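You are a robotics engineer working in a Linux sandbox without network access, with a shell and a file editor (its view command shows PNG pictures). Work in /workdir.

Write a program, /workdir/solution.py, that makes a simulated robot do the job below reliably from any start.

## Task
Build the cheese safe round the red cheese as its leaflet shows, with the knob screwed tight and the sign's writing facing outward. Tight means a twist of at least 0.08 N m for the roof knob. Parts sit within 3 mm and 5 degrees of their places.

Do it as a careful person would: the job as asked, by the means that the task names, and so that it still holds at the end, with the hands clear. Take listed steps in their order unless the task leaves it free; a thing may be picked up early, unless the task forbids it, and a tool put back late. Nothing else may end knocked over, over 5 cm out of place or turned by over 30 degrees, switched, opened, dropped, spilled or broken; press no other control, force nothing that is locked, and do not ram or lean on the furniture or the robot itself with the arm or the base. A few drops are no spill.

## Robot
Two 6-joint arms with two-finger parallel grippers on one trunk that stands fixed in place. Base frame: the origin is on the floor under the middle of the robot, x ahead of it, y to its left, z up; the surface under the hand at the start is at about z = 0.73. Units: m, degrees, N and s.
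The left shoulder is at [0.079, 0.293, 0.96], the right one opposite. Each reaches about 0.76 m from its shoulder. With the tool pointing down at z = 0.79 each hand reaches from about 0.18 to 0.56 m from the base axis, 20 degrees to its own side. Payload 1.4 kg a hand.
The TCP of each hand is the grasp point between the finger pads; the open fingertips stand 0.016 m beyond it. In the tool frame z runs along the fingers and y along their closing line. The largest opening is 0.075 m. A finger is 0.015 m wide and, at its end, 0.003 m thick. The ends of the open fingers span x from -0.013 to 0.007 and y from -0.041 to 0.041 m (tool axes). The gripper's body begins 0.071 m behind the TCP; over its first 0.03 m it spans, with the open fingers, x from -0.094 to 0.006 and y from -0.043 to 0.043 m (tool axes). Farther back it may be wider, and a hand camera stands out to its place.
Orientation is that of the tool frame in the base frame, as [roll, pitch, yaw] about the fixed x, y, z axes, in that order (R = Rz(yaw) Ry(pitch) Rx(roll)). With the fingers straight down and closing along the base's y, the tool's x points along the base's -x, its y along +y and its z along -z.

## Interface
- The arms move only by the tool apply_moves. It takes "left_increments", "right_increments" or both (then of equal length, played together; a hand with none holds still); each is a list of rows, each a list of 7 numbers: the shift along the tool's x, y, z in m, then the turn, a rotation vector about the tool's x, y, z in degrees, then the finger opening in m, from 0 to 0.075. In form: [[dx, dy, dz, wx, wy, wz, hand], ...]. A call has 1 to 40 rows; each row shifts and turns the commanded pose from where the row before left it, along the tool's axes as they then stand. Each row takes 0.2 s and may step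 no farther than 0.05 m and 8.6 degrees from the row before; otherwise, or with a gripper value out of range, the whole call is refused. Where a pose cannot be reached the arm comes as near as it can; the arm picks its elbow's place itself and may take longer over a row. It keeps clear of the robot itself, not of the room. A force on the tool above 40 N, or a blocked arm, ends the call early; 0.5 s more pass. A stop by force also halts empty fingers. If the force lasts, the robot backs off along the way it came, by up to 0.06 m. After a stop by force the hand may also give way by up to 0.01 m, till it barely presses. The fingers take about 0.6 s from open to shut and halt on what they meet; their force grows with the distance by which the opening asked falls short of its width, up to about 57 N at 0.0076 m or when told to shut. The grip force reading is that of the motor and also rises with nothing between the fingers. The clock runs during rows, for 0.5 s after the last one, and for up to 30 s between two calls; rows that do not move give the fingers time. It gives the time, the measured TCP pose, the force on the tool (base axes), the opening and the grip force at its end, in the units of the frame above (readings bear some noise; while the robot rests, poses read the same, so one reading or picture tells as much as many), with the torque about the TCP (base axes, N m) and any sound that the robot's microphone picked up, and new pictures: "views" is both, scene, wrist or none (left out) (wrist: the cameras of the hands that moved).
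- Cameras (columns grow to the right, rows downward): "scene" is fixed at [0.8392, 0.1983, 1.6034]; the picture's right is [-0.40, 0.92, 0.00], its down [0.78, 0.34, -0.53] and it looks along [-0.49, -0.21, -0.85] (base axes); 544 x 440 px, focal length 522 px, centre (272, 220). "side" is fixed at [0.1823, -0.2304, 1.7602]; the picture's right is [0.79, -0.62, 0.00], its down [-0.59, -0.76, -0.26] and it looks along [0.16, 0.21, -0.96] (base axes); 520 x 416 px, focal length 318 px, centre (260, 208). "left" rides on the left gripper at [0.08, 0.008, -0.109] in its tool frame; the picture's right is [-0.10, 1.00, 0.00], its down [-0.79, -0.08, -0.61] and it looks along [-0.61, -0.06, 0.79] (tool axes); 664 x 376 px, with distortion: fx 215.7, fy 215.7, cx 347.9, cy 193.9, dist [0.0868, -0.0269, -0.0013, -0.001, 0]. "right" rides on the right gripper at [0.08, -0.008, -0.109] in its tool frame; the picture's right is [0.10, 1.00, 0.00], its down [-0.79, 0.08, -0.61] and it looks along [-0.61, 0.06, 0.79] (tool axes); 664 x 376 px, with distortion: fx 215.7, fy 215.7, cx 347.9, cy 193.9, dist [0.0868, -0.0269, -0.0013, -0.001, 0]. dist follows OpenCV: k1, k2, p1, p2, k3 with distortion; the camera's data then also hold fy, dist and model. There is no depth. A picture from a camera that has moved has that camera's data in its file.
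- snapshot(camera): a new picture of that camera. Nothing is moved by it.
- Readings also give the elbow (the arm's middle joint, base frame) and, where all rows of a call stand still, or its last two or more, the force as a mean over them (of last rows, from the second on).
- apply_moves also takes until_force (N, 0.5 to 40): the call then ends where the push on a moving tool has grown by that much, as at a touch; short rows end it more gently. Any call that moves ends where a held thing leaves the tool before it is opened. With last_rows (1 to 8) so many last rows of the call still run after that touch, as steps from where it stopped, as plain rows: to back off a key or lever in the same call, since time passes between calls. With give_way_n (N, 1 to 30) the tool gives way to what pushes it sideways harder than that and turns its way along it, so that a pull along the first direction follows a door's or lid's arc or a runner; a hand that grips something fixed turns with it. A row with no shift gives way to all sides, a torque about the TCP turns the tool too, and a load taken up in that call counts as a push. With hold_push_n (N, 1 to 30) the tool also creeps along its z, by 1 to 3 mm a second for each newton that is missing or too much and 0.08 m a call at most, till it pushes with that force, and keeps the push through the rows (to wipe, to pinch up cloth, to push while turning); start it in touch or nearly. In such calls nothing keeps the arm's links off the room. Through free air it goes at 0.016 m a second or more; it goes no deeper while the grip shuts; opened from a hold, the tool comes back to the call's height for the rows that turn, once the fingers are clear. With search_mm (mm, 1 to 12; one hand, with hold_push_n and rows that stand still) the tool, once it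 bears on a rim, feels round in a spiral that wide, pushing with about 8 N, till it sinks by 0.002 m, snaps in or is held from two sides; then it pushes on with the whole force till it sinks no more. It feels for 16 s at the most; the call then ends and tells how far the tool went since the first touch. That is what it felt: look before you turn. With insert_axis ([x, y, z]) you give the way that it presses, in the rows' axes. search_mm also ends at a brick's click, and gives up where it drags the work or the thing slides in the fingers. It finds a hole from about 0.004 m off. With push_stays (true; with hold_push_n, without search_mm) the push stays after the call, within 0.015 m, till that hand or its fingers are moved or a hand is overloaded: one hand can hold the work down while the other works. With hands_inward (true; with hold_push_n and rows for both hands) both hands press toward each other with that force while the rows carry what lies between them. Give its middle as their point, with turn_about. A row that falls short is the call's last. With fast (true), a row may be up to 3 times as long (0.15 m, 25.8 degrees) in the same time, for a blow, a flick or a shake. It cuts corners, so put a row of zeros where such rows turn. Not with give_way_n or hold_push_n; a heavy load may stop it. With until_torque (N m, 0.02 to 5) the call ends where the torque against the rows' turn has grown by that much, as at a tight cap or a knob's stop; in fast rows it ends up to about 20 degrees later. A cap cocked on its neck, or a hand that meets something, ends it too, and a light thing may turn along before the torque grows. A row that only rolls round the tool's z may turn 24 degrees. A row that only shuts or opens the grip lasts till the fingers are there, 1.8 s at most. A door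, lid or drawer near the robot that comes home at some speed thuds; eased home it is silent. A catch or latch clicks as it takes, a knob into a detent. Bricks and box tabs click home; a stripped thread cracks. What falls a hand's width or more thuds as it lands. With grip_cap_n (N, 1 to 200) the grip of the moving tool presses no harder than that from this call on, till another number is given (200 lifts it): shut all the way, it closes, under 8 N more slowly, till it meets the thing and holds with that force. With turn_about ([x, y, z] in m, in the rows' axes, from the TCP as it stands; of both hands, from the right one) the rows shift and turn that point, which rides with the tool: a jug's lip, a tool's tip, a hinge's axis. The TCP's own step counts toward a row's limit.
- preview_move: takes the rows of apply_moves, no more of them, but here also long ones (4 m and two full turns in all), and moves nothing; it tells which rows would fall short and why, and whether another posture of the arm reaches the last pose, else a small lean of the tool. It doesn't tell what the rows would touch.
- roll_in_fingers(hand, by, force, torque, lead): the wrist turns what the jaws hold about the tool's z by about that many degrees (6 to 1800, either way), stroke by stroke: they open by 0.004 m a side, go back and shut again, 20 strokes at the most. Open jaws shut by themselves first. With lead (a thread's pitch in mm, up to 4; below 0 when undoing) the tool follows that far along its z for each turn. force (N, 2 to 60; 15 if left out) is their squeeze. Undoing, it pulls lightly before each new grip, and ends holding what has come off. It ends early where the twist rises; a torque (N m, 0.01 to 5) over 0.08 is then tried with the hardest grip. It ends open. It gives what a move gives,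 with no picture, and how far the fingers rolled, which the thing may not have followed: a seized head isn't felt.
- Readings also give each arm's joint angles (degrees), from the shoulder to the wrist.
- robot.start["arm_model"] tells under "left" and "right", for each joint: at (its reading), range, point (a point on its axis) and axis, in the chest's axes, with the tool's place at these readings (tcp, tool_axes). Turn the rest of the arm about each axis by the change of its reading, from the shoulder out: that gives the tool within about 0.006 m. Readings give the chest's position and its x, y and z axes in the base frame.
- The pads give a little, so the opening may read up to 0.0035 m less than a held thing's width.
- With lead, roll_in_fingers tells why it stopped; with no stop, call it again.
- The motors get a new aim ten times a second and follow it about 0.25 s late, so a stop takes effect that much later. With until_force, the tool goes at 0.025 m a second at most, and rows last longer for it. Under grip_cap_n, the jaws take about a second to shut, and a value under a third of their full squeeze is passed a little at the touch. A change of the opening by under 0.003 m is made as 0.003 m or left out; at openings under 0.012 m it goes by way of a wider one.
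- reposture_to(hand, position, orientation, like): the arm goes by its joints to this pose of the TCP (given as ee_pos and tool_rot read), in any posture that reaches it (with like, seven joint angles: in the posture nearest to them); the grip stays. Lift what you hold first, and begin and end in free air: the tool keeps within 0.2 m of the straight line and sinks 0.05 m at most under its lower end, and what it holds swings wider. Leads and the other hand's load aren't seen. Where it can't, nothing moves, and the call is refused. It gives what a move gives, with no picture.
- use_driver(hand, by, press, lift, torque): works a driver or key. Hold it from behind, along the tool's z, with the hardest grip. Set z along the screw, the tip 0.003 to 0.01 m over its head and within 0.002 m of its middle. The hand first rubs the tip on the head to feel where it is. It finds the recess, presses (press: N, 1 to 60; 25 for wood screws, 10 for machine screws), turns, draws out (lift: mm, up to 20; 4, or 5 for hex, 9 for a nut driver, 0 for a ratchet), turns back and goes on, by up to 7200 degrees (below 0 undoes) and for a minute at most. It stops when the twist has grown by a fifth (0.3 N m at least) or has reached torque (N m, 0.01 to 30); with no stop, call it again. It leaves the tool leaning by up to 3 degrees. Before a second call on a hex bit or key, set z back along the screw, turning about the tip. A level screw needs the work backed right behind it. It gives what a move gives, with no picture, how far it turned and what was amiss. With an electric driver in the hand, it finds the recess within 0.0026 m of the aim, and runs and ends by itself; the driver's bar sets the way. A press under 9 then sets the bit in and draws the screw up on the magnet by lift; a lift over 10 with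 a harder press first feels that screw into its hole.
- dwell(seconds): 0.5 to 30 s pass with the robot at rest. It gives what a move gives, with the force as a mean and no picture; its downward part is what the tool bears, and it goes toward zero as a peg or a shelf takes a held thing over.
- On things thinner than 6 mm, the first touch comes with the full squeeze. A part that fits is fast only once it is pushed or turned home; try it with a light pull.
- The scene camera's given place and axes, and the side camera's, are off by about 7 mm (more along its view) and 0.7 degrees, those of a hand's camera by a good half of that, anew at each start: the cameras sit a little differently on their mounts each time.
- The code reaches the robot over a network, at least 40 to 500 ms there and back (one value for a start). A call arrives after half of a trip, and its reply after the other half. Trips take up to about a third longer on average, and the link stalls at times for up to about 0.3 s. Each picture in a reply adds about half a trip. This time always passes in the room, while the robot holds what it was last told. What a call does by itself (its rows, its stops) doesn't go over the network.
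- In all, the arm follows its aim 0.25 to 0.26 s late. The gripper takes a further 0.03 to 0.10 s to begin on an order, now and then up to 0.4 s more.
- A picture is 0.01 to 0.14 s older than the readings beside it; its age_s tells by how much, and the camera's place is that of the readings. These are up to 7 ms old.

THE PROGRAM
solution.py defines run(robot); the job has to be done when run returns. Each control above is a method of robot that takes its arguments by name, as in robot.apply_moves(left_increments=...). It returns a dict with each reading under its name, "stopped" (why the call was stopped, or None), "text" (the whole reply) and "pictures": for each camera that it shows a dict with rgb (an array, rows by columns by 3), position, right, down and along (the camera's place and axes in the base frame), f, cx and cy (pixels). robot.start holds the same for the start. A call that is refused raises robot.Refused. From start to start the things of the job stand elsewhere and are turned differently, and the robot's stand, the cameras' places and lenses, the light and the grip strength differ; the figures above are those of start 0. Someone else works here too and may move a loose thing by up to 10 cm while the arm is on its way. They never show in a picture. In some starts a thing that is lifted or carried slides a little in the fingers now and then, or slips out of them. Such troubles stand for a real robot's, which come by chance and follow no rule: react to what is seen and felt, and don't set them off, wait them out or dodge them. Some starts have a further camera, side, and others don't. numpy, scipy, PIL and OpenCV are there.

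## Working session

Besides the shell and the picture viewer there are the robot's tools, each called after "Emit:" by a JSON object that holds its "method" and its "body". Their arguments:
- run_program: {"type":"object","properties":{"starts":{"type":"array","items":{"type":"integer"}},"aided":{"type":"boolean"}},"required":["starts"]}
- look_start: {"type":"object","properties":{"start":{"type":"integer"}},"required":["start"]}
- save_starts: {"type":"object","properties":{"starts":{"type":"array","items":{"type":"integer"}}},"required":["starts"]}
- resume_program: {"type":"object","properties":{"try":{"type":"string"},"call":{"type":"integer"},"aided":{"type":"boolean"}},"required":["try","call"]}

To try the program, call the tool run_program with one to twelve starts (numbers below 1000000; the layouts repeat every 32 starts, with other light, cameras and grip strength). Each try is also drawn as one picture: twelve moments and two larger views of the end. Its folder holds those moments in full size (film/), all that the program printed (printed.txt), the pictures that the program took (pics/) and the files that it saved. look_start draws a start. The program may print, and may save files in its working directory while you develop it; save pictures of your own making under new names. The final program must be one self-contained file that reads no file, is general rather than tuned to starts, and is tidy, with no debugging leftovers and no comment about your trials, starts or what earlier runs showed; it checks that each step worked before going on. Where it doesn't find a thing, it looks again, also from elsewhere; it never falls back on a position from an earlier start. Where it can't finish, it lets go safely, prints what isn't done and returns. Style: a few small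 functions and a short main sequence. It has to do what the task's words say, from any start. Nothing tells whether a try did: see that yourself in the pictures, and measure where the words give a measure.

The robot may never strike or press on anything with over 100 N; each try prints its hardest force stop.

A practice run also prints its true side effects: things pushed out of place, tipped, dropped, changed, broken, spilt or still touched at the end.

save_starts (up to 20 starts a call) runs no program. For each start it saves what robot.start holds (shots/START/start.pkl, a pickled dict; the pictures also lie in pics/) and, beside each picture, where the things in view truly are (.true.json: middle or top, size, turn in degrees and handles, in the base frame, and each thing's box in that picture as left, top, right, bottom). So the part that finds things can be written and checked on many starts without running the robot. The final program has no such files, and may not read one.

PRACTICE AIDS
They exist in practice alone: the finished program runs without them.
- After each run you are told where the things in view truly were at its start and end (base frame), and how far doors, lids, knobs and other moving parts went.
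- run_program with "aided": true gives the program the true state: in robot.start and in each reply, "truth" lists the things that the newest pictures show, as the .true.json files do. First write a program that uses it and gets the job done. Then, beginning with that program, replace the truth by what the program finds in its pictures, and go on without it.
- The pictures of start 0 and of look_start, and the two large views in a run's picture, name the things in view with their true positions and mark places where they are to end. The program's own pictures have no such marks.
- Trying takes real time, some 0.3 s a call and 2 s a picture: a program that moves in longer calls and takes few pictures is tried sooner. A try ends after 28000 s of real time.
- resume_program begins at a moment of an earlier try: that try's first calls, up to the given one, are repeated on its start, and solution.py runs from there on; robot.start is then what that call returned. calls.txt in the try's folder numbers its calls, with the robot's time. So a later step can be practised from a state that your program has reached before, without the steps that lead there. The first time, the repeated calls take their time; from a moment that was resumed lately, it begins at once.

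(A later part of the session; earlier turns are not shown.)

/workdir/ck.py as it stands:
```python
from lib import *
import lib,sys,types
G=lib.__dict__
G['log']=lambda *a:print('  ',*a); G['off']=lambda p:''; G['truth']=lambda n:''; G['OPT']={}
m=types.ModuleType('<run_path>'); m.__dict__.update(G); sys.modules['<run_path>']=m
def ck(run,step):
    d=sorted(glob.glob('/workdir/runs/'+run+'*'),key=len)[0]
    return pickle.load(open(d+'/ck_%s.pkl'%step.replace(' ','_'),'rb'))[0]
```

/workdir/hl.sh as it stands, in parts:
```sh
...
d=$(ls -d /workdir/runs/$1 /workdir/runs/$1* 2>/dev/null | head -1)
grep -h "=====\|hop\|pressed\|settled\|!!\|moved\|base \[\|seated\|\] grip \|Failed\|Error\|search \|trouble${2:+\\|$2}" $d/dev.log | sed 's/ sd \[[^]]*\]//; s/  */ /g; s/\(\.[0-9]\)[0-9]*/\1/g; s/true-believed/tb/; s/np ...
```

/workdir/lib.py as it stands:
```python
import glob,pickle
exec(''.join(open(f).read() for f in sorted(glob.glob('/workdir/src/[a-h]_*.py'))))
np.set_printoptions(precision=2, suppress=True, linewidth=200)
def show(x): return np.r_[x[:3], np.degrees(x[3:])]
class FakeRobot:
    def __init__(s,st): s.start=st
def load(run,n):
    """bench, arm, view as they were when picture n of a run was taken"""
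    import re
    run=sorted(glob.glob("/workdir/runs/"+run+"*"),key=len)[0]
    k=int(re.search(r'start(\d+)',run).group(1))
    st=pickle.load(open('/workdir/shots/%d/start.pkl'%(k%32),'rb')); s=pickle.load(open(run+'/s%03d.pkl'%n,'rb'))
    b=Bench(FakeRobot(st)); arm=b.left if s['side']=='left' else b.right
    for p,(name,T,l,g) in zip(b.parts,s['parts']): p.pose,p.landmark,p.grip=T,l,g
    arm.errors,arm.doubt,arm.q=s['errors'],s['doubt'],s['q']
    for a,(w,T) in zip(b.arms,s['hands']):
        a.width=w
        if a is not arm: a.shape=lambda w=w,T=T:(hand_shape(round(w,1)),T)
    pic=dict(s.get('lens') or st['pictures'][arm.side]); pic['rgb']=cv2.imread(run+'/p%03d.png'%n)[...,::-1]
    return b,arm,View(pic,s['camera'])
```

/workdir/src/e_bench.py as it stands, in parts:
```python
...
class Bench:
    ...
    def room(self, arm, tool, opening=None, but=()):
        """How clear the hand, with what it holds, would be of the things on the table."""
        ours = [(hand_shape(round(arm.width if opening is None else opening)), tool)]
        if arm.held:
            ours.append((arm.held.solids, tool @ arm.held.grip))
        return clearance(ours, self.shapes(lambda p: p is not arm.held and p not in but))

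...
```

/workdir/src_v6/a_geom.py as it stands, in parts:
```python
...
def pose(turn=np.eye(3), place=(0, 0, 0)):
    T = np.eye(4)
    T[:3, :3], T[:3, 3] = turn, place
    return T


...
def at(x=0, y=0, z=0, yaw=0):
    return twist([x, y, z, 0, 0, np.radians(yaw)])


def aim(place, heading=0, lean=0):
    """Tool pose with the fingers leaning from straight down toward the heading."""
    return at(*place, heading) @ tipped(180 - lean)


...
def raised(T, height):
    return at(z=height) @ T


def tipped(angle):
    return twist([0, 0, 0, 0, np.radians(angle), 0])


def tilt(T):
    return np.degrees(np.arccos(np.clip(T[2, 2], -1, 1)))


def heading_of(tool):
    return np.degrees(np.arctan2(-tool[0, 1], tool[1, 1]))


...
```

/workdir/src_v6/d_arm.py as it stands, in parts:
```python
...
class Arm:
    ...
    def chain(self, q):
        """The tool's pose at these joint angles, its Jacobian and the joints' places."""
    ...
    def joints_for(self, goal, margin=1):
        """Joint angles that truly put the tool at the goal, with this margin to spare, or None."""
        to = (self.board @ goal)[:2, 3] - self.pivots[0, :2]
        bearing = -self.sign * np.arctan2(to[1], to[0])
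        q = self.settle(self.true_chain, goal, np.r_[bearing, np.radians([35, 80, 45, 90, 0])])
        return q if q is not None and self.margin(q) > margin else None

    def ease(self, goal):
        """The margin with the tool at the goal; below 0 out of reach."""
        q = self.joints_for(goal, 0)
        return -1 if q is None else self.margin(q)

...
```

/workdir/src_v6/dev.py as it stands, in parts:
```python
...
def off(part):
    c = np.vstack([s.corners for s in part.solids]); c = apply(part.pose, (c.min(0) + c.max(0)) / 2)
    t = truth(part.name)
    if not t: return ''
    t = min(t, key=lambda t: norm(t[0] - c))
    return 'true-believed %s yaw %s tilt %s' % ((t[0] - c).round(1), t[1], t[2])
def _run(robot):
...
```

Emit:
{"method": "run_program", "body": {"starts": [35,42,39,41,44,48,51,63], "aided": true}}

```text
start 35: the program ran to its end; ended at 1471 s after 758 calls; force stops 0; side effects: none; picture: runs/028_start35/film.png
truly, at the start (base frame, m): corner post middle [0.605, 0.235, 0.802], turned -90.0 degrees; corner post middle [0.605, 0.177, 0.802], turned 0.0 degrees; corner post middle [0.605, 0.119, 0.802], turned -90.0 degrees; corner post middle [0.605, 0.061, 0.802], turned -180.0 degrees; fly screen middle [0.365, 0.18, 0.79], turned -90.0 degrees; fly screen middle [0.411, 0.18, 0.79], turned -90.0 degrees; fly screen middle [0.457, 0.18, 0.79], turned -90.0 degrees; fly screen middle [0.503, 0.18, 0.79], turned -90.0 degrees; cheese dish middle [0.39, -0.225, 0.75], turned -90.0 degrees; waxed cheese truckle middle [0.394, -0.383, 0.761], turned 86.0 degrees; cheese safe roof middle [0.565, -0.29, 0.763], turned -90.0 degrees; slate sign middle [0.36, 0.045, 0.765], turned -90.0 degrees; roof knob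 middle [0.33, -0.016, 0.755], turned 119.0 degrees; cheese safe base middle [0.524, -0.072, 0.754], turned -90.0 degrees; green work board middle [0.49, -0.06, 0.745], turned -90.0 degrees
truly, at the end (base frame, m): corner post middle [0.537, 0.058, 0.808], turned 179.0 degrees; corner post middle [0.411, -0.063, 0.808], turned -1.0 degrees; corner post middle [0.413, 0.061, 0.808], turned -91.0 degrees; corner post middle [0.534, -0.066, 0.808], turned 89.0 degrees; fly screen middle [0.412, -0.001, 0.811], turned -92.0 degrees; fly screen middle [0.475, 0.059, 0.811], turned -2.0 degrees; fly screen middle [0.472, -0.065, 0.811], turned -2.0 degrees; fly screen middle [0.536, -0.004, 0.811], turned -92.0 degrees; cheese dish middle [0.475, -0.004, 0.774], turned -93.0 degrees; waxed cheese truckle middle [0.475, -0.003, 0.789], turned 85.0 degrees; cheese safe roof middle [0.474, -0.003, 0.871], turned -92.0 degrees; slate sign middle [0.385, -0.002, 0.771], turned -91.0 degrees; roof knob middle [0.474, -0.003, 0.886], turned 89.0 degrees; cheese safe base middle [0.463, -0.002, 0.754], turned -91.0 degrees; green work board middle [0.49, -0.06, 0.745], turned -90.0 degrees
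Trouble: the cheese is not where it was.
Trouble: the roof slipped from the fingers.
Trouble: stopped in row 7 (right hand): the held thing left the tool; the commanded pose is now the measured one.

start 42: the program ran to its end; ended at 1295 s after 608 calls; force stops 0; side effects: none; picture: runs/028_start42/film.png
truly, at the start (base frame, m): corner post middle [0.605, 0.335, 0.802], turned -90.0 degrees; corner post middle [0.605, 0.277, 0.802], turned 0.0 degrees; corner post middle [0.605, 0.219, 0.802], turned -90.0 degrees; corner post middle [0.605, 0.161, 0.802], turned -180.0 degrees; fly screen middle [0.365, 0.28, 0.79], turned -90.0 degrees; fly screen middle [0.411, 0.28, 0.79], turned -90.0 degrees; fly screen middle [0.457, 0.28, 0.79], turned -90.0 degrees; fly screen middle [0.503, 0.28, 0.79], turned -90.0 degrees; cheese dish middle [0.417, -0.124, 0.75], turned -147.0 degrees; waxed cheese truckle middle [0.382, -0.283, 0.761], turned 2.0 degrees; cheese safe roof middle [0.565, -0.19, 0.763], turned -90.0 degrees; slate sign middle [0.36, 0.145, 0.765], turned -90.0 degrees; roof knob middle [0.365, 0.06, 0.755], turned -74.0 degrees; cheese safe base middle [0.524, 0.028, 0.754], turned -90.0 degrees; green work board middle [0.49, 0.04, 0.745], turned -90.0 degrees
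truly, at the end (base frame, m): corner post middle [0.534, 0.162, 0.808], turned 179.0 degrees; corner post middle [0.408, 0.041, 0.808], turned -1.0 degrees; corner post middle [0.41, 0.165, 0.808], turned -91.0 degrees; corner post middle [0.532, 0.038, 0.808], turned 89.0 degrees; fly screen middle [0.409, 0.103, 0.811], turned -92.0 degrees; fly screen middle [0.473, 0.164, 0.811], turned -2.0 degrees; fly screen middle [0.469, 0.039, 0.811], turned -2.0 degrees; fly screen middle [0.533, 0.1, 0.811], turned -92.0 degrees; cheese dish middle [0.472, 0.101, 0.774], turned -151.0 degrees; waxed cheese truckle middle [0.471, 0.101, 0.789], turned 2.0 degrees; cheese safe roof middle [0.471, 0.101, 0.871], turned -92.0 degrees; slate sign middle [0.383, 0.102, 0.771], turned -91.0 degrees; roof knob middle [0.471, 0.101, 0.886], turned -16.0 degrees; cheese safe base middle [0.46, 0.102, 0.754], turned -91.0 degrees; green work board middle [0.49, 0.04, 0.745], turned -90.0 degrees
Trouble: the cheese is not where it was.

start 39: the program ran to its end; ended at 1290 s after 681 calls; force stops 0; side effects: none; picture: runs/028_start39/film.png
truly, at the start (base frame, m): corner post middle [0.605, 0.285, 0.802], turned -90.0 degrees; corner post middle [0.605, 0.227, 0.802], turned 0.0 degrees; corner post middle [0.605, 0.169, 0.802], turned -90.0 degrees; corner post middle [0.605, 0.111, 0.802], turned -180.0 degrees; fly screen middle [0.365, 0.23, 0.79], turned -90.0 degrees; fly screen middle [0.411, 0.23, 0.79], turned -90.0 degrees; fly screen middle [0.457, 0.23, 0.79], turned -90.0 degrees; fly screen middle [0.503, 0.23, 0.79], turned -90.0 degrees; cheese dish middle [0.39, -0.175, 0.75], turned -90.0 degrees; waxed cheese truckle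 middle [0.366, -0.322, 0.761], turned 6.0 degrees; cheese safe roof middle [0.565, -0.24, 0.763], turned -90.0 degrees; slate sign middle [0.36, 0.095, 0.765], turned -90.0 degrees; roof knob middle [0.329, -0.098, 0.755], turned 20.0 degrees; cheese safe base middle [0.525, -0.022, 0.754], turned -90.0 degrees; green work board middle [0.49, -0.01, 0.745], turned -90.0 degrees
truly, at the end (base frame, m): corner post middle [0.534, 0.11, 0.808], turned 179.0 degrees; corner post middle [0.408, -0.012, 0.808], turned 0.0 degrees; corner post middle [0.41, 0.112, 0.808], turned -91.0 degrees; corner post middle [0.532, -0.014, 0.808], turned 89.0 degrees; fly screen middle [0.409, 0.051, 0.811], turned -91.0 degrees; fly screen middle [0.473, 0.112, 0.811], turned -1.0 degrees; fly screen middle [0.47, -0.013, 0.811], turned -2.0 degrees; fly screen middle [0.533, 0.048, 0.811], turned -92.0 degrees; cheese dish middle [0.471, 0.048, 0.774], turned -90.0 degrees; waxed cheese truckle middle [0.472, 0.05, 0.789], turned 68.0 degrees; cheese safe roof middle [0.471, 0.049, 0.871], turned -92.0 degrees; slate sign middle [0.382, 0.05, 0.771], turned -90.0 degrees; roof knob middle [0.471, 0.049, 0.886], turned 20.0 degrees; cheese safe base middle [0.461, 0.05, 0.754], turned -91.0 degrees; green work board middle [0.49, -0.01, 0.745], turned -90.0 degrees
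Trouble: the cheese is not where it was.
Trouble: the cheese is not seated.
Trouble: the cheese is not seated.

start 41: the program ran to its end; ended at 1473 s after 711 calls; force stops 0; side effects: none; picture: runs/028_start41/film.png
truly, at the start (base frame, m): corner post middle [0.605, 0.235, 0.802], turned -90.0 degrees; corner post middle [0.605, 0.177, 0.802], turned 0.0 degrees; corner post middle [0.605, 0.119, 0.802], turned -90.0 degrees; corner post middle [0.605, 0.061, 0.802], turned -180.0 degrees; fly screen middle [0.365, 0.18, 0.79], turned -90.0 degrees; fly screen middle [0.411, 0.18, 0.79], turned -90.0 degrees; fly screen middle [0.457, 0.18, 0.79], turned -90.0 degrees; fly screen middle [0.503, 0.18, 0.79], turned -90.0 degrees; cheese dish middle [0.377, -0.168, 0.75], turned 98.0 degrees; waxed cheese truckle middle [0.387, -0.41, 0.756], turned -24.0 degrees; cheese safe roof middle [0.565, -0.29, 0.763], turned -90.0 degrees; slate sign middle [0.36, 0.045, 0.765], turned -90.0 degrees; roof knob middle [0.419, 0.093, 0.755], turned -90.0 degrees; cheese safe base middle [0.525, -0.072, 0.754], turned -90.0 degrees; green work board middle [0.49, -0.06, 0.745], turned -90.0 degrees
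truly, at the end (base frame, m): corner post middle [0.534, 0.062, 0.808], turned -180.0 degrees; corner post middle [0.409, -0.061, 0.808], turned 0.0 degrees; corner post middle [0.409, 0.063, 0.808], turned -89.0 degrees; corner post middle [0.533, -0.062, 0.808], turned 89.0 degrees; fly screen middle [0.409, 0.001, 0.811], turned -91.0 degrees; fly screen middle [0.472, 0.062, 0.811], turned -1.0 degrees; fly screen middle [0.47, -0.061, 0.811], turned 0.0 degrees; fly screen middle [0.533, 0.0, 0.811], turned -90.0 degrees; cheese dish middle [0.472, -0.001, 0.774], turned 95.0 degrees; waxed cheese truckle middle [0.47, 0.001, 0.789], turned -23.0 degrees; cheese safe roof middle [0.471, 0.0, 0.871], turned -91.0 degrees; slate sign middle [0.383, 0.0, 0.771], turned -89.0 degrees; roof knob middle [0.471, 0.0, 0.886], turned 84.0 degrees; cheese safe base middle [0.461, 0.0, 0.754], turned -90.0 degrees; green work board middle [0.49, -0.06, 0.745], turned -90.0 degrees
Trouble: the cheese is not seated.
Trouble: stopped in row 5 (left hand): the held thing left the tool; the commanded pose is now the measured one.

start 44: the program ran to its end; ended at 1266 s after 598 calls; force stops 0; side effects: none; picture: runs/028_start44/film.png
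truly, at the start (base frame, m): corner post middle [0.605, 0.285, 0.802], turned -90.0 degrees; corner post middle [0.605, 0.227, 0.802], turned 0.0 degrees; corner post middle [0.605, 0.169, 0.802], turned -90.0 degrees; corner post middle [0.605, 0.111, 0.802], turned -180.0 degrees; fly screen middle [0.365, 0.23, 0.79], turned -90.0 degrees; fly screen middle [0.411, 0.23, 0.79], turned -90.0 degrees; fly screen middle [0.457, 0.23, 0.79], turned -90.0 degrees; fly screen middle [0.503, 0.23, 0.79], turned -90.0 degrees; cheese dish middle [0.39, -0.175, 0.75], turned -90.0 degrees; waxed cheese truckle middle [0.352, -0.354, 0.757], turned -130.0 degrees; cheese safe roof middle [0.565, -0.24, 0.763], turned -90.0 degrees; slate sign middle [0.36, 0.095, 0.765], turned -90.0 degrees; roof knob middle [0.316, -0.125, 0.745], turned 123.0 degrees; cheese safe base middle [0.525, -0.022, 0.754], turned -90.0 degrees; green work board middle [0.49, -0.01, 0.745], turned -90.0 degrees
truly, at the end (base frame, m): corner post middle [0.534, 0.113, 0.808], turned -180.0 degrees; corner post middle [0.409, -0.01, 0.808], turned 0.0 degrees; corner post middle [0.41, 0.114, 0.808], turned -90.0 degrees; corner post middle [0.533, -0.011, 0.808], turned 90.0 degrees; fly screen middle [0.409, 0.053, 0.811], turned -91.0 degrees; fly screen middle [0.472, 0.114, 0.811], turned -1.0 degrees; fly screen middle [0.47, -0.011, 0.811], turned -1.0 degrees; fly screen middle [0.533, 0.051, 0.811], turned -91.0 degrees; cheese dish middle [0.472, 0.05, 0.774], turned -91.0 degrees; waxed cheese truckle middle [0.47, 0.051, 0.789], turned -71.0 degrees; cheese safe roof middle [0.471, 0.051, 0.871], turned -91.0 degrees; slate sign middle [0.382, 0.051, 0.771], turned -90.0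 degrees; roof knob middle [0.471, 0.051, 0.886], turned 119.0 degrees; cheese safe base middle [0.461, 0.052, 0.754], turned -90.0 degrees; green work board middle [0.49, -0.01, 0.745], turned -90.0 degrees

start 48: the program ran to its end; ended at 1816 s after 842 calls; force stops 4, the hardest at 40 N; side effects: none; picture: runs/028_start48/film.png
truly, at the start (base frame, m): corner post middle [0.605, 0.185, 0.802], turned -90.0 degrees; corner post middle [0.605, 0.127, 0.802], turned 0.0 degrees; corner post middle [0.605, 0.069, 0.802], turned -90.0 degrees; corner post middle [0.605, 0.011, 0.802], turned -180.0 degrees; fly screen middle [0.365, 0.13, 0.79], turned -90.0 degrees; fly screen middle [0.411, 0.13, 0.79], turned -90.0 degrees; fly screen middle [0.457, 0.13, 0.79], turned -90.0 degrees; fly screen middle [0.503, 0.13, 0.79], turned -90.0 degrees; cheese dish middle [0.39, -0.275, 0.75], turned -90.0 degrees; waxed cheese truckle middle [0.45, -0.47, 0.751], turned -62.0 degrees; cheese safe roof middle [0.565, -0.34, 0.763], turned -90.0 degrees; slate sign middle [0.36, -0.005, 0.765], turned -90.0 degrees; roof knob middle [0.314, -0.038, 0.745], turned -130.0 degrees; cheese safe base middle [0.525, -0.122, 0.754], turned -90.0 degrees; green work board middle [0.49, -0.11, 0.745], turned -90.0 degrees
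truly, at the end (base frame, m): corner post middle [0.538, 0.008, 0.808], turned 179.0 degrees; corner post middle [0.412, -0.114, 0.808], turned 0.0 degrees; corner post middle [0.414, 0.01, 0.808], turned -91.0 degrees; corner post middle [0.536, -0.116, 0.808], turned 89.0 degrees; fly screen middle [0.413, -0.051, 0.811], turned -92.0 degrees; fly screen middle [0.477, 0.009, 0.811], turned -1.0 degrees; fly screen middle [0.473, -0.115, 0.811], turned -1.0 degrees; fly screen middle [0.537, -0.054, 0.811], turned -92.0 degrees; cheese dish middle [0.475, -0.054, 0.774], turned -89.0 degrees; waxed cheese truckle middle [0.474, -0.053, 0.789], turned -62.0 degrees; cheese safe roof middle [0.475, -0.052, 0.871], turned -92.0 degrees; slate sign middle [0.386, -0.051, 0.771], turned -91.0 degrees; roof knob middle [0.475, -0.052, 0.886], turned 20.0 degrees; cheese safe base middle [0.464, -0.052, 0.754], turned -91.0 degrees; green work board middle [0.49, -0.11, 0.745], turned -90.0 degrees
Trouble: the dish is not where it was.
Trouble: the post does not go in.
Trouble: stopped in row 5 (right hand): the held thing left the tool; the commanded pose is now the measured one.
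Trouble: the sign is not where it was.

start 51: the program ran to its end; ended at 1480 s after 697 calls; force stops 0; side effects: none; picture: runs/028_start51/film.png
truly, at the start (base frame, m): corner post middle [0.605, 0.235, 0.802], turned -90.0 degrees; corner post middle [0.605, 0.177, 0.802], turned 0.0 degrees; corner post middle [0.605, 0.119, 0.802], turned -90.0 degrees; corner post middle [0.605, 0.061, 0.802], turned 180.0 degrees; fly screen middle [0.365, 0.18, 0.79], turned -90.0 degrees; fly screen middle [0.411, 0.18, 0.79], turned -90.0 degrees; fly screen middle [0.457, 0.18, 0.79], turned -90.0 degrees; fly screen middle [0.503, 0.18, 0.79], turned -90.0 degrees; cheese dish middle [0.419, -0.234, 0.75], turned 116.0 degrees; waxed cheese truckle middle [0.409, -0.355, 0.761], turned 77.0 degrees; cheese safe roof middle [0.565, -0.29, 0.763], turned -90.0 degrees; slate sign middle [0.36, 0.045, 0.765], turned -90.0 degrees; roof knob middle [0.316, 0.13, 0.745], turned 90.0 degrees; green work board middle [0.49, -0.06, 0.745], turned -90.0 degrees; cheese safe base middle [0.524, -0.072, 0.754], turned -90.0 degrees
truly, at the end (base frame, m): corner post middle [0.534, 0.062, 0.808], turned 180.0 degrees; corner post middle [0.408, -0.06, 0.808], turned 0.0 degrees; corner post middle [0.41, 0.064, 0.808], turned -90.0 degrees; corner post middle [0.532, -0.062, 0.808], turned 90.0 degrees; fly screen middle [0.409, 0.003, 0.811], turned -91.0 degrees; fly screen middle [0.473, 0.063, 0.811], turned -1.0 degrees; fly screen middle [0.469, -0.061, 0.811], turned -1.0 degrees; fly screen middle [0.533, 0.0, 0.811], turned -91.0 degrees; cheese dish middle [0.47, 0.0, 0.774], turned 113.0 degrees; waxed cheese truckle middle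 [0.471, 0.001, 0.789], turned 77.0 degrees; cheese safe roof middle [0.471, 0.001, 0.871], turned -92.0 degrees; slate sign middle [0.382, 0.001, 0.771], turned -90.0 degrees; roof knob middle [0.471, 0.001, 0.886], turned 90.0 degrees; cheese safe base middle [0.461, 0.001, 0.754], turned -91.0 degrees; green work board middle [0.49, -0.06, 0.745], turned -90.0 degrees
Trouble: the cheese is not seated.

start 63: the program ran to its end; ended at 1105 s after 467 calls; force stops 0; side effects: none; picture: runs/028_start63/film.png
truly, at the start (base frame, m): corner post middle [0.605, 0.235, 0.802], turned -90.0 degrees; corner post middle [0.605, 0.177, 0.802], turned 0.0 degrees; corner post middle [0.605, 0.119, 0.802], turned -90.0 degrees; corner post middle [0.605, 0.061, 0.802], turned -180.0 degrees; fly screen middle [0.365, 0.18, 0.79], turned -90.0 degrees; fly screen middle [0.411, 0.18, 0.79], turned -90.0 degrees; fly screen middle [0.457, 0.18, 0.79], turned -90.0 degrees; fly screen middle [0.503, 0.18, 0.79], turned -90.0 degrees; cheese dish middle [0.392, -0.235, 0.75], turned -102.0 degrees; waxed cheese truckle middle [0.361, -0.346, 0.761], turned 154.0 degrees; cheese safe roof middle [0.565, -0.29, 0.763], turned -90.0 degrees; slate sign middle [0.36, 0.045, 0.765], turned -90.0 degrees; roof knob middle [0.312, -0.131, 0.744], turned -75.0 degrees; cheese safe base middle [0.524, -0.072, 0.754], turned -90.0 degrees; green work board middle [0.49, -0.06, 0.745], turned -90.0 degrees
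truly, at the end (base frame, m): corner post middle [0.534, 0.062, 0.808], turned -180.0 degrees; corner post middle [0.409, -0.061, 0.808], turned -1.0 degrees; corner post middle [0.41, 0.063, 0.808], turned -91.0 degrees; corner post middle [0.533, -0.062, 0.808], turned 89.0 degrees; fly screen middle [0.41, 0.001, 0.811], turned -90.0 degrees; fly screen middle [0.472, 0.062, 0.811], turned 0.0 degrees; fly screen middle [0.47, -0.062, 0.811], turned -1.0 degrees; fly screen middle [0.534, -0.001, 0.811], turned -91.0 degrees; cheese dish middle [0.471, -0.001, 0.774], turned -71.0 degrees; waxed cheese truckle middle [0.47, 0.0, 0.789], turned 151.0 degrees; cheese safe roof middle [0.472, 0.0, 0.872], turned -90.0 degrees; slate sign middle [0.36, 0.045, 0.765], turned -90.0 degrees; roof knob middle [0.312, -0.128, 0.744], turned -75.0 degrees; cheese safe base middle [0.46, 0.001, 0.754], turned -91.0 degrees; green work board middle [0.49, -0.06, 0.745], turned -90.0 degrees
Trouble: the cheese is not where it was.
Trouble: the cheese is not seated.
Trouble: the left arm fell short.
Trouble: the left arm fell short.
Trouble: the left arm fell short.
Trouble: the left arm fell short.
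Trouble: the left arm fell short.
```

```bash
cd /workdir; for s in 35 42 39 41 44 48 51 63; do echo == $s; ./sm.sh 028_start$s | sed 's/ tb\[[^]]*\]t0//g; s/ s0\.[0-9]([^)]*)$//' | grep "!!\| T-\|F[0-9]\|STOP" | cut -c1-420; done
```

```text
== 35
cheese@50 !!@55 the cheese is not where it was; F26:-3.4 -0
roof@448 !!@458 the roof slipped from the fingers; -1
screwing@521 k19.0 6 5 9 7 11 8 10 12 3 7 4 6 k16.3 9 9 8 10 6 8 2 13 7 8 10 5 k15.1 4 6 8 7 10 7 4 5 6 9 10 10 k13.3 6 12 6 7 14 5 6 19 31 k12.4 18 !!@682 stopped in row 7 (right hand): the held thing left t; k13.2 49 k12.3 47 k12.3
== 42
cheese@71 !!@76 the cheese is not where it was; -1
post 3@171 F54:-3.3 F55:3.6 R0.3 0
== 39
cheese@47 !!@52 the cheese is not where it was; -2 s0.8(2.3 0.2 -0.2) !!@85 the cheese is not seated; 3 s0.9(0.9 3.3 -0.5) !!@117 the cheese is not seated; -1
post 3@215 F63:-3.5 R3.9 -0
== 41
cheese@78 -0 s0.8(1.5 2.0 -1.8) !!@106 the cheese is not seated; -0
post 3@213 F64:-3.3 F65:3.5 R0.7 -0
screwing@475 k17.6 10 9 7 14 10 9 7 9 5 8 9 7 k15.6 5 12 5 10 12 9 8 7 6 11 5 3 k14.6 9 12 9 10 10 5 10 12 6 4 11 9 k13.0 10 7 5 9 8 18 34 k11.6 9 !!@635 stopped in row 5 (left hand): the held thing left th; k11.8 25 27 k11.8 21 26 k11.5
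== 44
post 3@144 F46:3.1 R0.3 -0
== 48
dish@8 !!@13 the dish is not where it was; -1
post 1@93 R-7.0 7 R21.2 29 29 14 29 29 F41:-11.3 F43:-3.3 !!@166 the post does not go in; R1.7 14 14 14 14 14 R0.7 14 -0 R-9.8 3 R10.0 13 -2
post 2@286 F69:-3.0 R-0.2 -1
screwing@592 k17.7 10 12 4 9 9 10 8 5 8 10 11 7 7 8 7 9 k16.2 7 8 7 8 12 10 11 6 8 4 5 3 9 8 7 9 k14.3 7 9 13 2 7 14 8 8 5 11 10 3 10 8 8 8 k12.8 6 8 6 9 6 28 k11.7 25 22 19 !!@755 stopped in row 5 (right hand): the held thing left t; k12.2 25 31 k12.1 17 32 k11.8
sign@796 !!@800 the sign is not where it was; F160:-2.6 R0.8 -2
== 51
cheese@47 -1 s0.8(-0.1 2.6 -2.6) !!@75 the cheese is not seated; -0
post 2@141 F45:-4.6 R5.4 14 14 15 14 14 R-1.2 15 0
roof@416 5 6 10 10 10 F99:-5.5 -0
== 63
cheese@49 !!@54 the cheese is not where it was; -0 s0.8(-1.9 -0.7 -0.6) !!@86 the cheese is not seated; -1
post 3@181 F56:-2.6 R3.9 0
knob@410 !!@415 the left arm fell short; !!@426 the left arm fell short; !!@437 the left arm fell short; !!@448 the left arm fell short; !!@459 the left arm fell short;
```

```bash
cd /workdir; f() { sed 's/  */ /g; s/true-believed/tb/; s/np.float64//; s/array//g; s/\(\.[0-9]\)[0-9]*/\1/g' | cut -c1-${1:-200}; }; grep "search\|\] grip \|!!\|=====.*\(mak\|knob\|chee\)\|hover" runs/028_start63/dev.log | grep -v "post\|screen\|roof" | head -24 | f 420; for s in 35 42 39; do echo; grep "search cheese\|hover cheese\|where it was" runs/028_start$s/dev.log | f; done
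```

```text
[5] search cheese merit 0.8 False
[6] search cheese merit 1.1 (([-172.3, -285.1, 5.1]), (4.7), 'tb [-1.3 9.5 4.9] yaw 154.0 tilt 0')
[7] search dish merit 1.1 (([-143.0, -163.4, 10.0]), (1.3), 'tb [ 0.3 0.4 -0.1] yaw -102.0 tilt 0')
[8] search knob merit 0.8 False
[9] search knob merit 0.9 (([-225.5, -51.8, 0.0]), (1.2), 'tb [ 2.2 -7.3 -1. ] yaw -75.0 tilt 69')
[10] search dish merit 1.2 (([-143.0, -163.3, 10.2]), (1.2), 'tb [ 0.3 0.2 -0.3] yaw -102.0 tilt 0')
[10] grip dish right [-36. -1. 27.] lean 5 head 91 120 merit 27
[14] hover dish [ 0.2 -0.8 -0.2 1.0 0.6 0.4] tb [0.2 0.5 0.3] yaw -102.0 tilt 0
[36] ===== making room call 36 real 97
[38] grip base left [-64. 64. 44.] lean 10 head -45 -45 merit 36
[49] ===== cheese call 49 real 131
[50] search cheese merit 0.8 False
[51] search cheese merit 1.1 (([-174.7, -287.9, 4.6]), (0.6), 'tb [ 0.7 14.2 5.3] yaw 154.0 tilt 0')
[51] grip cheese right [-1. -2. 38.] lean 20 head 64 89 merit 24
[62] search cheese merit 1.1 (([-147.4, -213.8, 7.5]), (1.4), 'tb [-1.3 -2.7 2.5] yaw 152.0 tilt 0')
[62] grip cheese right [-0. -2. 38.] lean 20 head 90 89 merit 24
[66] hover cheese [-1.0 -1.6 1.6 -1.8 0.7 -0.2] tb [-0.1 -0.6 0.9] yaw 152.0 tilt 0
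[94] search cheese merit 0.9 (([-65.5, 68.4, 38.2]), (2.9), 'tb [-1. 1.6 -0.2] yaw 151.0 tilt 0')
[94] grip cheese right [-0. -2. 38.] lean 20 head 90 89 merit 23
[98] hover cheese [ 0. 0.4 -0.1 2.3 1.5 0.0] tb [-0.5 0.4 -0.1] yaw 151.0 tilt 0
[410] ===== knob call 410 real 928
[411] search knob merit 0.8 False
[412] search knob merit 0.8 (([-209.3, -56.9 , 8.6]), (67.8), 'tb [ 0.2 1.1 -0.3] yaw -75.0 tilt 68')
[412] grip knob left [-6. 0. 28.] lean 40 head -179 -91 merit 28

[5] search cheese merit 0.8 False
[6] search cheese merit 0.9 (([-135.8, -334.9 , -0.5]), (1.6), 'tb [-4.6 23.9 10.5] yaw 86.0 tilt 0')
[51] search cheese merit 0.8 False
[52] search cheese merit 0.9 (([-140.4, -341.7, -1.2]), (1.3), 'tb [-1. 30.9 11.3] yaw 86.0 tilt 0')
[55] trouble the cheese is not where it was
[63] search cheese merit 1.3 (([-139.3, -311.4, 7.6]), (2.3), 'tb [-0.9 0. 2.3] yaw 86.0 tilt 0')
[67] hover cheese [ 0.3 -0.5 0.7 1.5 2.0 0.1] tb [-0.7 0.1 1.6] yaw 86.0 tilt 0

[5] search cheese merit 1.2 (([-151.7, -311.8, 6.3]), (1.9), 'tb [-1.9 1.2 3.6] yaw 2.0 tilt 0')
[72] search cheese merit 0.8 False
[73] search cheese merit 1.0 (([-152.3, -344.3, -1.8 ]), (1.8), 'tb [-0. 33.7 11.8] yaw 2.0 tilt 0')
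[76] trouble the cheese is not where it was
[84] search cheese merit 1.3 (([-151.1, -310.4, 8.4]), (0.4), 'tb [-1.9 -0.4 1.5] yaw 2.0 tilt 0')
[88] hover cheese [ 0.0 0.4 0.2 -0.3 -0.6 -0.0] tb [-2.1 -0.7 1.2] yaw 2.0 tilt 0

[5] search cheese merit 0.9 (([-169.4, -299.9, 8.9]), (1.9), 'tb [-0.2 0.3 1. ] yaw 6.0 tilt 0')
[48] search cheese merit 0.8 False
[49] search cheese merit 1.0 (([-170.2, -327.2, -0.7]), (1.3), 'tb [ 1.6 27.6 10.7] yaw 6.0 tilt 0')
[52] trouble the cheese is not where it was
[60] search cheese merit 1.2 (([-166.7, -301.5, 7.7]), (3.4), 'tb [-1.4 0.7 2.3] yaw 6.0 tilt 0')
[64] hover cheese [-0.3 0.1 1.7 0.1 2.1 0.0] tb [-0.4 0.5 0.6] yaw 6.0 tilt 0
[93] search cheese merit 1.0 (([-60.6, 70.2, 38.8]), (2.4), 'tb [-0.6 0.3 -0.8] yaw 68.0 tilt 0')
[97] hover cheese [-0.4 0.1 -0.1 -0.2 1.4 -0.2] tb [ 0.2 0.2 -0.6] yaw 68.0 tilt 0
[125] search cheese merit 1.0 (([-61.9, 74.5, 38.1]), (1.1), 'tb [ 0.4 0.3 -0.2] yaw 68.0 tilt 0')
[129] hover cheese [-0.2 0.3 -0.2 -1.6 0.2 0.2] tb [0.7 0.4 0.1] yaw 68.0 tilt 0
```

```bash
cd /workdir; f() { sed 's/  */ /g; s/true-believed/tb/; s/np.float64//; s/array//g; s/\(\.[0-9]\)[0-9]*/\1/g' | cut -c1-${1:-200}; }; awk '/===== knob/,/\[427\]/' runs/028_start63/dev.log | grep -v "picture\|fit " | head -16 | f 520; python3 pv.py 028_start63 3 4 6 7 -x
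```

```text
[410] ===== knob call 410 real 928
[411] search knob merit 0.8 False
[412] search knob merit 0.8 (([-209.3, -56.9 , 8.6]), (67.8), 'tb [ 0.2 1.1 -0.3] yaw -75.0 tilt 68')
[412] grip knob left [-6. 0. 28.] lean 40 head -179 -91 merit 28
[412] travel right spare 0.0 14 False
[413] right 14 rows tool [-100.5 -272.1 157.6] lag [ 2.8 1.0 -2.2] F [ 4.6 -1. 1.1] w 25.6 t 949.5
[414] right 3 rows tool [-101.8 -271.8 156.9 ] lag [ 1.5 1.3 -3.0] F [1.8 0. 0. ] w 0.0 t 951.2
[414] travel left spare 0.0 39 False
[415] !! apply_moves None ["left hand out of reach, approached as far as the arm can: row 39 (row 39: the arm would meet the robot's body; short by 0.0 m and 0.0 degrees)"]
[415] !! stopped at [-232.1 -60.5 75.9] F [-0.5 -0.3 0.4]
[415] trouble the left arm fell short
[416] left 3 rows tool [-232.2 -60.3 75.5] lag [-0.1 0.2 -0.4] F [ 0.5 -0.1 0.3] w 72.0 t 963.5
[417] left 6 rows tool [-233.3 -57.4 111.4] lag [-1.0 2.8 -9.1] F [ 0.2 0.4 -1.4] w 72.0 t 965.8
[418] left 9 rows tool [-232.4 -59.4 116.6] lag [-0.2 0.9 -3.9] F [ 0.1 -1.6 -0.5] w 72.0 t 968.6
[419] right 3 rows tool [-102.2 -271.6 157.0] lag [ 1.1 1.5 -2.8] F [-1.3 0.7 0. ] w 21.1 t 970.6
[420] right 6 rows tool [-101.2 -272.0 200.7] lag [ 1.0 -0.4 -1.2] F [-5.6 2.7 -3. ] w 21.1 t 972.9
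```

View /workdir/v/a.png

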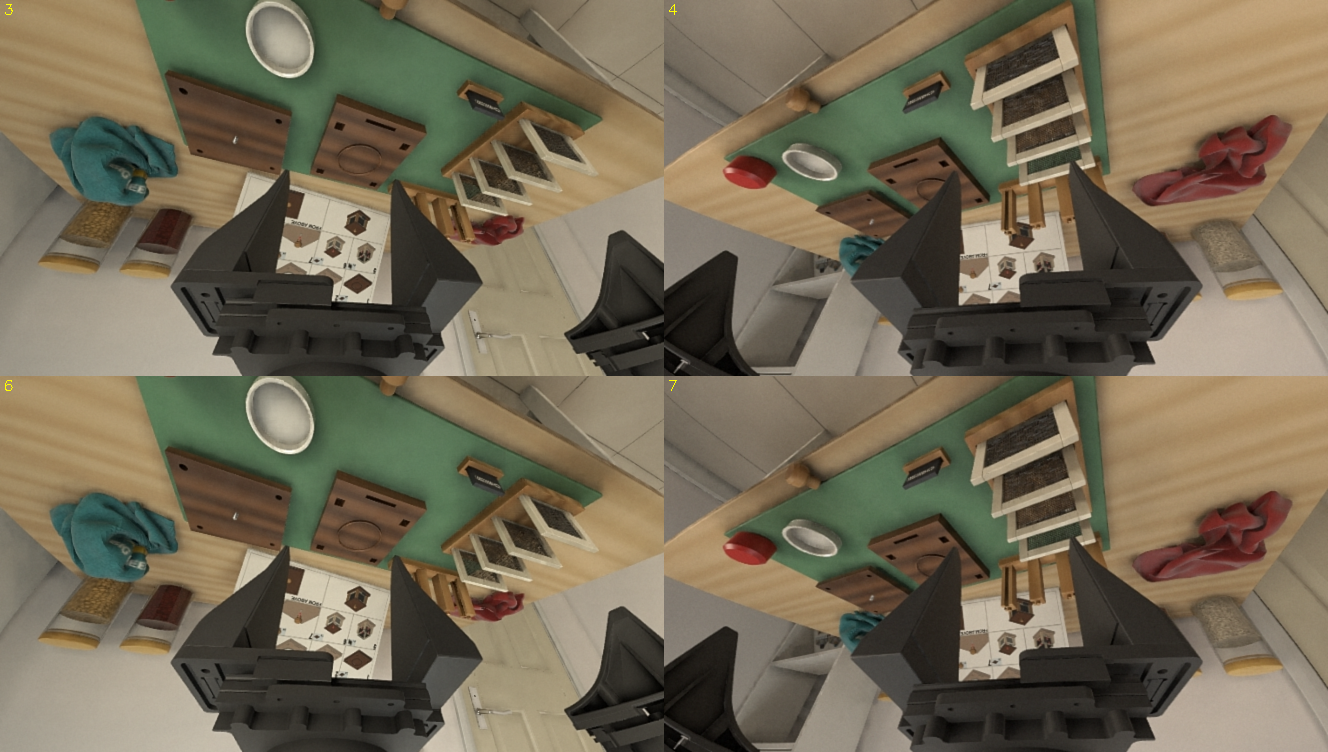

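```bash
cd /workdir; f() { sed 's/  */ /g; s/true-believed/tb/; s/np.float64//; s/array//g; s/\(\.[0-9]\)[0-9]*/\1/g' | cut -c1-${1:-200}; }; for d in runs/*start31; do echo $d; grep "search knob\|grip knob\|gripped knob\|!!" $d/dev.log | head -6| f 250; done; cat > t28.py <<'E'
from ck import *
b=ck('028_start63','knob'); k=b.knob
k.pose=at(-209.3,-56.9,8.6,180)@tipped(68)
for arm in b.arms:
  for lean in range(-60,71,10):
    for h in range(0,360,15):
        g=aim((0,0,21.5),h,lean)@at(z=-9); T=k.pose@g
        e=min(arm.ease(T),arm.ease(raised(T,40)))
        if e>0:
            r=b.room(arm,T,51,[k])
            if r>0: print(arm.side,lean,h,'world',round(heading_of(T)),round(180-tilt(T)),'ease',round(e),'room',round(r),np.degrees(arm.joints_for(T)).round(),arm.chain(arm.joints_for(T))[2][[2,4]].round().tolist())
E
OMP_NUM_THREADS=1 python3 t28.py | sed 's/  */ /g; s/\.0//g'; cat body.py | head -30
```

```text
runs/023_start31
[7] search knob merit 0.8 (([-234.9 , -47.1, 9.0]), (69.0), 'tb [ 3.1 -0.9 -0.4] yaw -75.0 tilt 69')
runs/024_start31
[7] search knob merit 0.8 (([-224.6, -52.8, 0.0]), (0.6), 'tb [ 1.6 -6.3 -1. ] yaw -75.0 tilt 69')
left -60 180 world 0 8 ease 20 room 7 [60. 63. 58. 53. 98. 62.] [[189, 80, 1081], [335, -168, 937]]
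left -60 195 world 6 16 ease 20 room 3 [57. 51. 83. 28. 92. 66.] [[183, 111, 1126], [334, -121, 939]]
left 40 0 world 180 28 ease 12 room 9 [ 75. 54. 87. 29. 119. -104.] [[120, 73, 1113], [184, -171, 895]]
left 40 15 world -174 30 ease 9 room 2 [ 75. 50. 98. 11. 116. -98.] [[119, 86, 1130], [183, -149, 899]]
left 40 345 world 174 30 ease 8 room 2 [ 76. 61. 73. 46. 122. -110.] [[121, 56, 1087], [182, -192, 885]]
left 50 0 world 180 18 ease 11 room 9 [ 72. 54. 83. 36. 109. -106.] [[131, 78, 1116], [212, -171, 912]]
left 50 15 world -174 22 ease 17 room 2 [ 71. 47. 98. 15. 105. -101.] [[129, 97, 1139], [211, -141, 916]]
left 50 345 world 174 22 ease 7 room 2 [ 73. 63. 65. 56. 113. -111.] [[133, 55, 1080], [209, -199, 901]]
left 60 0 world 180 8 ease 9 room 9 [ 69. 55. 77. 43. 99. -109.] [[145, 80, 1112], [242, -170, 924]]
left 60 15 world -174 16 ease 14 room 3 [ 67. 47. 95. 21. 94. -104.] [[141, 104, 1141], [241, -135, 928]]
left 60 345 world 174 16 ease 5 room 3 [ 70. 67. 53. 67. 104. -113.] [[148, 52, 1062], [239, -204, 912]]
left 70 0 world 180 2 ease 6 room 9 [ 65. 58. 69. 52. 90. -112.] [[161, 79, 1101], [275, -170, 931]]
right -60 165 world -6 16 ease 31 room 3 [ 25. 27. 131. 11. 82. 33.] [[186, -241, 1195], [367, -157, 925]]
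right -60 180 world 0 8 ease 33 room 7 [ 32. 30. 122. 23. 94. 32.] [[190, -219, 1188], [368, -108, 927]]
right -60 195 world 6 16 ease 32 room 3 [ 38. 36. 113. 35. 106. 32.] [[198, -191, 1173], [363, -60, 917]]
right -50 165 world -6 22 ease 11 room 2 [ 28. 22. 141. -2. 89. 37.] [[165, -244, 1205], [334, -153, 931]]
right -50 180 world 0 18 ease 11 room 8 [ 35. 25. 132. 11. 100. 34.] [[168, -224, 1199], [335, -107, 933]]
right -50 195 world 6 22 ease 11 room 2 [ 41. 31. 123. 23. 111. 33.] [[176, -198, 1187], [331, -61, 923]]
import re
from lib import *
from scipy.optimize import least_squares
D=[]
for h,l,z,y,t in pickle.load(open(glob.glob('runs/021*/body.pkl')[0],'rb')):
    m=re.search(r'short: row (\d+)',t); why=re.search(r'\(row \d+: ([^;(]*)',t)
    if m and why and 'body' in why.group(1) and int(m.group(1))>2:
        D.append((h,l,z,y,345-5*(int(m.group(1))-2)+2.5))
D=np.array(D); print(len(D))
R=np.array([aim((0,0,0),h,l)[:3,:3] for h,l,*_ in D])
def thr(p,n):
    z0,z1=p[:2]; best=np.full(len(D),-1e3)
    for k in range(n):
        c=p[3+4*k:6+4*k]; r=abs(p[6+4*k])
        w=R@c; zz=w[:,2]+D[:,2]
        dz=np.maximum(0,np.maximum(z0-zz,zz-z1))
        best=np.maximum(best,np.where(dz<r,p[2]+np.sqrt(np.maximum(r*r-dz*dz,0))-w[:,0],p[2]-w[:,0]-20*(dz-r)))
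    return best
if __name__=='__main__':
    s=D[abs(D[:,0])<6.1]; s=s[np.lexsort((s[:,2],s[:,1]//5))]
    for l in range(30,75,5): print(l,[(int(r[2]),int(r[4])) for r in s if l<=r[1]<l+5])
    rng=np.random.default_rng(0)
    for n in (2,3,4):
        best=None
        for rep in range(60):
            init=[[80,8,-115,35],[-44,0,-186,50],[-44,0,-100,55],[-44,0,-240,50]][:n]
            p=np.r_[70,130,140,np.ravel(init)]+rng.normal(0,15,3+4*n)
            o=least_squares(lambda p:np.r_[thr(p,n)-D[:,4],.01*(p[2]-140)],p,loss='soft_l1',f_scale=2,max_nfev=80)
            if best is None or o.cost<best.cost: best=o
        e=thr(best.x,n)-D[:,4]; print(n,best.x.round(),np.percentile(abs(e),[50,80,90,97,100]))
```

```bash
cd /workdir; f() { sed 's/  */ /g; s/true-believed/tb/; s/np.float64//; s/array//g; s/\(\.[0-9]\)[0-9]*/\1/g; s/ yaw.*//; s/\[ /[/g' | cut -c1-${1:-200}; }; for s in 39 41 51 63; do echo == $s; awk '/===== cheese/,/===== post 1/' runs/028_start$s/dev.log | grep  "grip cheese\|gripped\|follow\|step\|sink\|settled" | f 100 | head -22; done
```

```text
== 39
[49] grip cheese right [1. -1. 38.] lean 10 head -62 -61 merit 27
[60] grip cheese right [-0. -0. 38.] lean 0 head 87 149 merit 28
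[69] gripped cheese 54.9
[72] follow 24 cheese m 0.4 [-0.1 1.4 -0.4 0.3 0.0 -0.0] tb [-0.3 -0.3 0.7]
[77] follow 25 cheese m 0.5 [-0.2 -0.1 -0.4 0.0 0.0 -0.0] tb [0.6 -0.5 1. ]
[78] step [-0.8 -2.4 2.5 -0.4 0.2 -0.1] level 5
[79] step [1.3 2.5 3.4 0.2 -0.4 -0.1 ] level 0
[80] step [1.2 1.0 -1.2 0.3 -0.4 -0.1] level -5
[81] step [0.6 1.3 -1.9 0.3 -0.4 -0.1] level -7
[81] sink [0.6 1.3 -1.9 0.3 -0.4 -0.1] level -7 tb [1.4 -0.4 1.9]
[85] settled cheese 0.8 [2.3 0.2 -0.2 -0.2 0.2 0.0] tb [-0. -0.6 0.2]
[93] grip cheese right [0. 1. 38.] lean 10 head 147 149 merit 26
[102] gripped cheese 54.5
[105] follow 33 cheese m 0.6 [-0.3 -0.0 -1.6 0.1 0.0 0. ] tb [-0.1 -0.1 1. ]
[110] follow 34 cheese m 0.6 [-0.0 0.0 0.0 0.1 0.0 0.0] tb [0.7 0.3 0.7]
[111] step [0.6 2.1 10.2 0.3 -0.2 0.0] level 5
[112] step [-1.6 -0.9 2.2 -0.0 0.1 0.0] level 0
[113] step [0.6 1.8 2.8 0.4 -0.3 0.0] level -5
[113] sink [0.6 1.8 2.8 0.4 -0.3 0.0] level -5 tb [2.6 0.3 2.1]
[117] settled cheese 0.9 [0.9 3.3 -0.5 -0.6 0.2 0.1] tb [1. 0.4 0.6]
[125] grip cheese right [0. 1. 38.] lean 10 head 149 149 merit 27
[134] gripped cheese 54.9
== 41
[82] grip cheese right [-0. 0. 38.] lean 0 head -61 -60 merit 25
[90] gripped cheese 54.8
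[93] follow 34 cheese m 0.8 [-0.1 -0.0 -0.2 -0.0 -0.0 0. ] tb [-0.8 -0.3 1.5]
[98] follow 35 cheese m 0.5 [-0.0 0.0 0.3 -0.0 -0.1 0.0] tb [-0.1 1.1 1.3]
[99] step [-1.0 -0.6 5.9 -0.1 -0.0 0.0] level 5
[100] step [-0.5 -1.0 2.2 -0.0 -0. 0.0] level 0
[101] step [2.5 2.8 -0.1 0.1 -0.3 0.1] level -5
[102] step [3.1 1.7 -0.4 0.1 -0.2 0.0] level -7
[102] sink [3.1 1.7 -0.4 0.1 -0.2 0.0] level -7 tb [-0.3 0.2 1.5]
[106] settled cheese 0.8 [1.5 2.0 -1.8 -0.1 0.3 0.1] tb [1.1 -0.2 1.8]
[114] grip cheese right [-2. 0. 38.] lean 20 head -1 0 merit 22
[122] gripped cheese 55.4
[125] follow 43 cheese m 0.8 [0.6 0.0 0.0 0. -0.0 -0.0] tb [-1.5 0.6 1. ]
[130] follow 44 cheese m 0.7 [-0.1 -0.0 0.0 -0.1 0.2 -0. ] tb [-0.7 0.4 0.7]
[131] step [-0.0 1.1 9.6 0.0 -0.0 0.0] level 5
[132] step [0.9 0.5 4.5 0.1 -0.0 0.0] level 0
[133] step [0.1 0.0 -0.0 0.0 -0.0 -0.0] level -5
[134] step [0.2 0.2 -0.4 0.0 0.0 -0.0] level -7
[134] sink [0.2 0.2 -0.4 0.0 0.0 -0.0] level -7 tb [-1.6 0.9 0.5]
[138] settled cheese 0.8 [-0.6 0.7 -1.0 0.1 0.1 0.0] tb [-1.7 0.3 1. ]
== 51
[49] grip cheese right [-0. 0. 38.] lean 0 head -62 -61 merit 29
[59] gripped cheese 55.4
[62] follow 22 cheese m 0.8 [-0.2 -0.6 -0.3 -0.1 0.0 0.0] tb [-0.4 0.8 1.4]
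[67] follow 23 cheese m 0.6 [-0.0 0.0 0.3 -0.0 0.0 0.0] tb [-0.1 0.3 1.4]
[68] step [-1.0 0.1 4.8 -0.0 -0.0 -0. ] level 5
[69] step [0.3 0.0 2.1 -0.0 -0.0 -0.0] level 0
[70] step [1.9 2.4 -0.4 0.1 -0.4 0.0] level -5
[71] step [1.8 2.0 -0.9 0.2 -0.3 -0.0] level -7
[71] sink [1.8 2.0 -0.9 0.2 -0.3 -0.0] level -7 tb [-0.8 0.9 0.9]
[75] settled cheese 0.8 [-0.1 2.6 -2.6 -0.6 0.6 0.0] tb [0.9 0. 2.6]
[83] grip cheese right [-0. 0. 38.] lean 0 head -62 -60 merit 29
[92] gripped cheese 55.5
[95] follow 31 cheese m 0.5 [1.5 -4.4 -0.7 -6.8 -3.9 0.3] tb [-0.1 0.9 1. ]
[100] follow 32 cheese m 0.5 [0.0 0.0 0.1 -0.0 -0.1 0.0] tb [-0.6 0.7 0.4]
[101] step [0.5 0.2 7.6 0.0 -0.3 -0.0] level 5
[102] step [0.3 0.7 3.4 0.1 -0.3 0.0] level 0
[103] step [0.6 0.3 -0.3 0.1 -0.3 0.0] level -5
[104] step [0.6 0.4 -0.3 0.1 -0.4 0.0] level -7
[104] sink [0.6 0.4 -0.3 0.1 -0.4 0.0] level -7 tb [-0.5 0.6 1.4]
[108] settled cheese 0.8 [-0.1 0.3 -0.9 0.0 0.0 -0.0] tb [0.2 0.7 0.9]
== 63
[51] grip cheese right [-1. -2. 38.] lean 20 head 64 89 merit 24
[62] grip cheese right [-0. -2. 38.] lean 20 head 90 89 merit 24
[70] gripped cheese 55.3
[73] follow 26 cheese m 0.9 [-0.3 -0.1 0.4 0.1 0.2 0. ] tb [0.4 -0.2 0.8]
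[78] follow 27 cheese m 0.8 [0.0 -0.1 0.2 0.0 0.0 0.0] tb [-0.1 -0.5 0.2]
[79] step [1.1 -0.3 8.1 0.2 -0.2 0.0] level 5
[80] step [0.3 1.1 5.0 0.2 -0.3 0.1 ] level 0
[81] step [-0.7 -1.2 0.1 0.1 -0.1 -0.0] level -5
[82] step [-1.8 -0.1 -0.1 0.1 -0.1 0.0] level -7
[82] sink [-1.8 -0.1 -0.1 0.1 -0.1 0.0] level -7 tb [0. -1.1 0.1]
[86] settled cheese 0.8 [-1.9 -0.7 -0.6 -0.0 -0.2 0.0] tb [-0.9 -0.6 0.7]
[94] grip cheese right [-0. -2. 38.] lean 20 head 90 89 merit 23
[103] gripped cheese 55.3
[106] follow 35 cheese m 0.8 [0.7 1.3 -0.7 0.1 -0. -0.0] tb [0.2 -0.8 0.2]
[111] follow 36 cheese m 0.8 [0.1 -0.0 0.0 -0.1 -0.0 -0. ] tb [-0.7 -0.6 0.1]
[112] step [1.7 0.7 11.7 0.3 -0.1 0.2] level 5
[113] step [1.1 1.5 6.6 0.4 -0.3 0.2] level 0
[114] step [-0.5 -0.6 -0.2 0.5 -0.2 0.2] level -5
[115] step [-0.7 -0.4 -0.6 0.5 -0.2 0.2] level -7
[115] sink [-0.7 -0.4 -0.6 0.5 -0.2 0.2] level -7 tb [-0.1 0. 0.7]
[119] settled cheese 0.8 [-0.7 -0.4 -0.7 -0.0 0.5 -0.0] tb [-0.3 -0.2 0.7]
```

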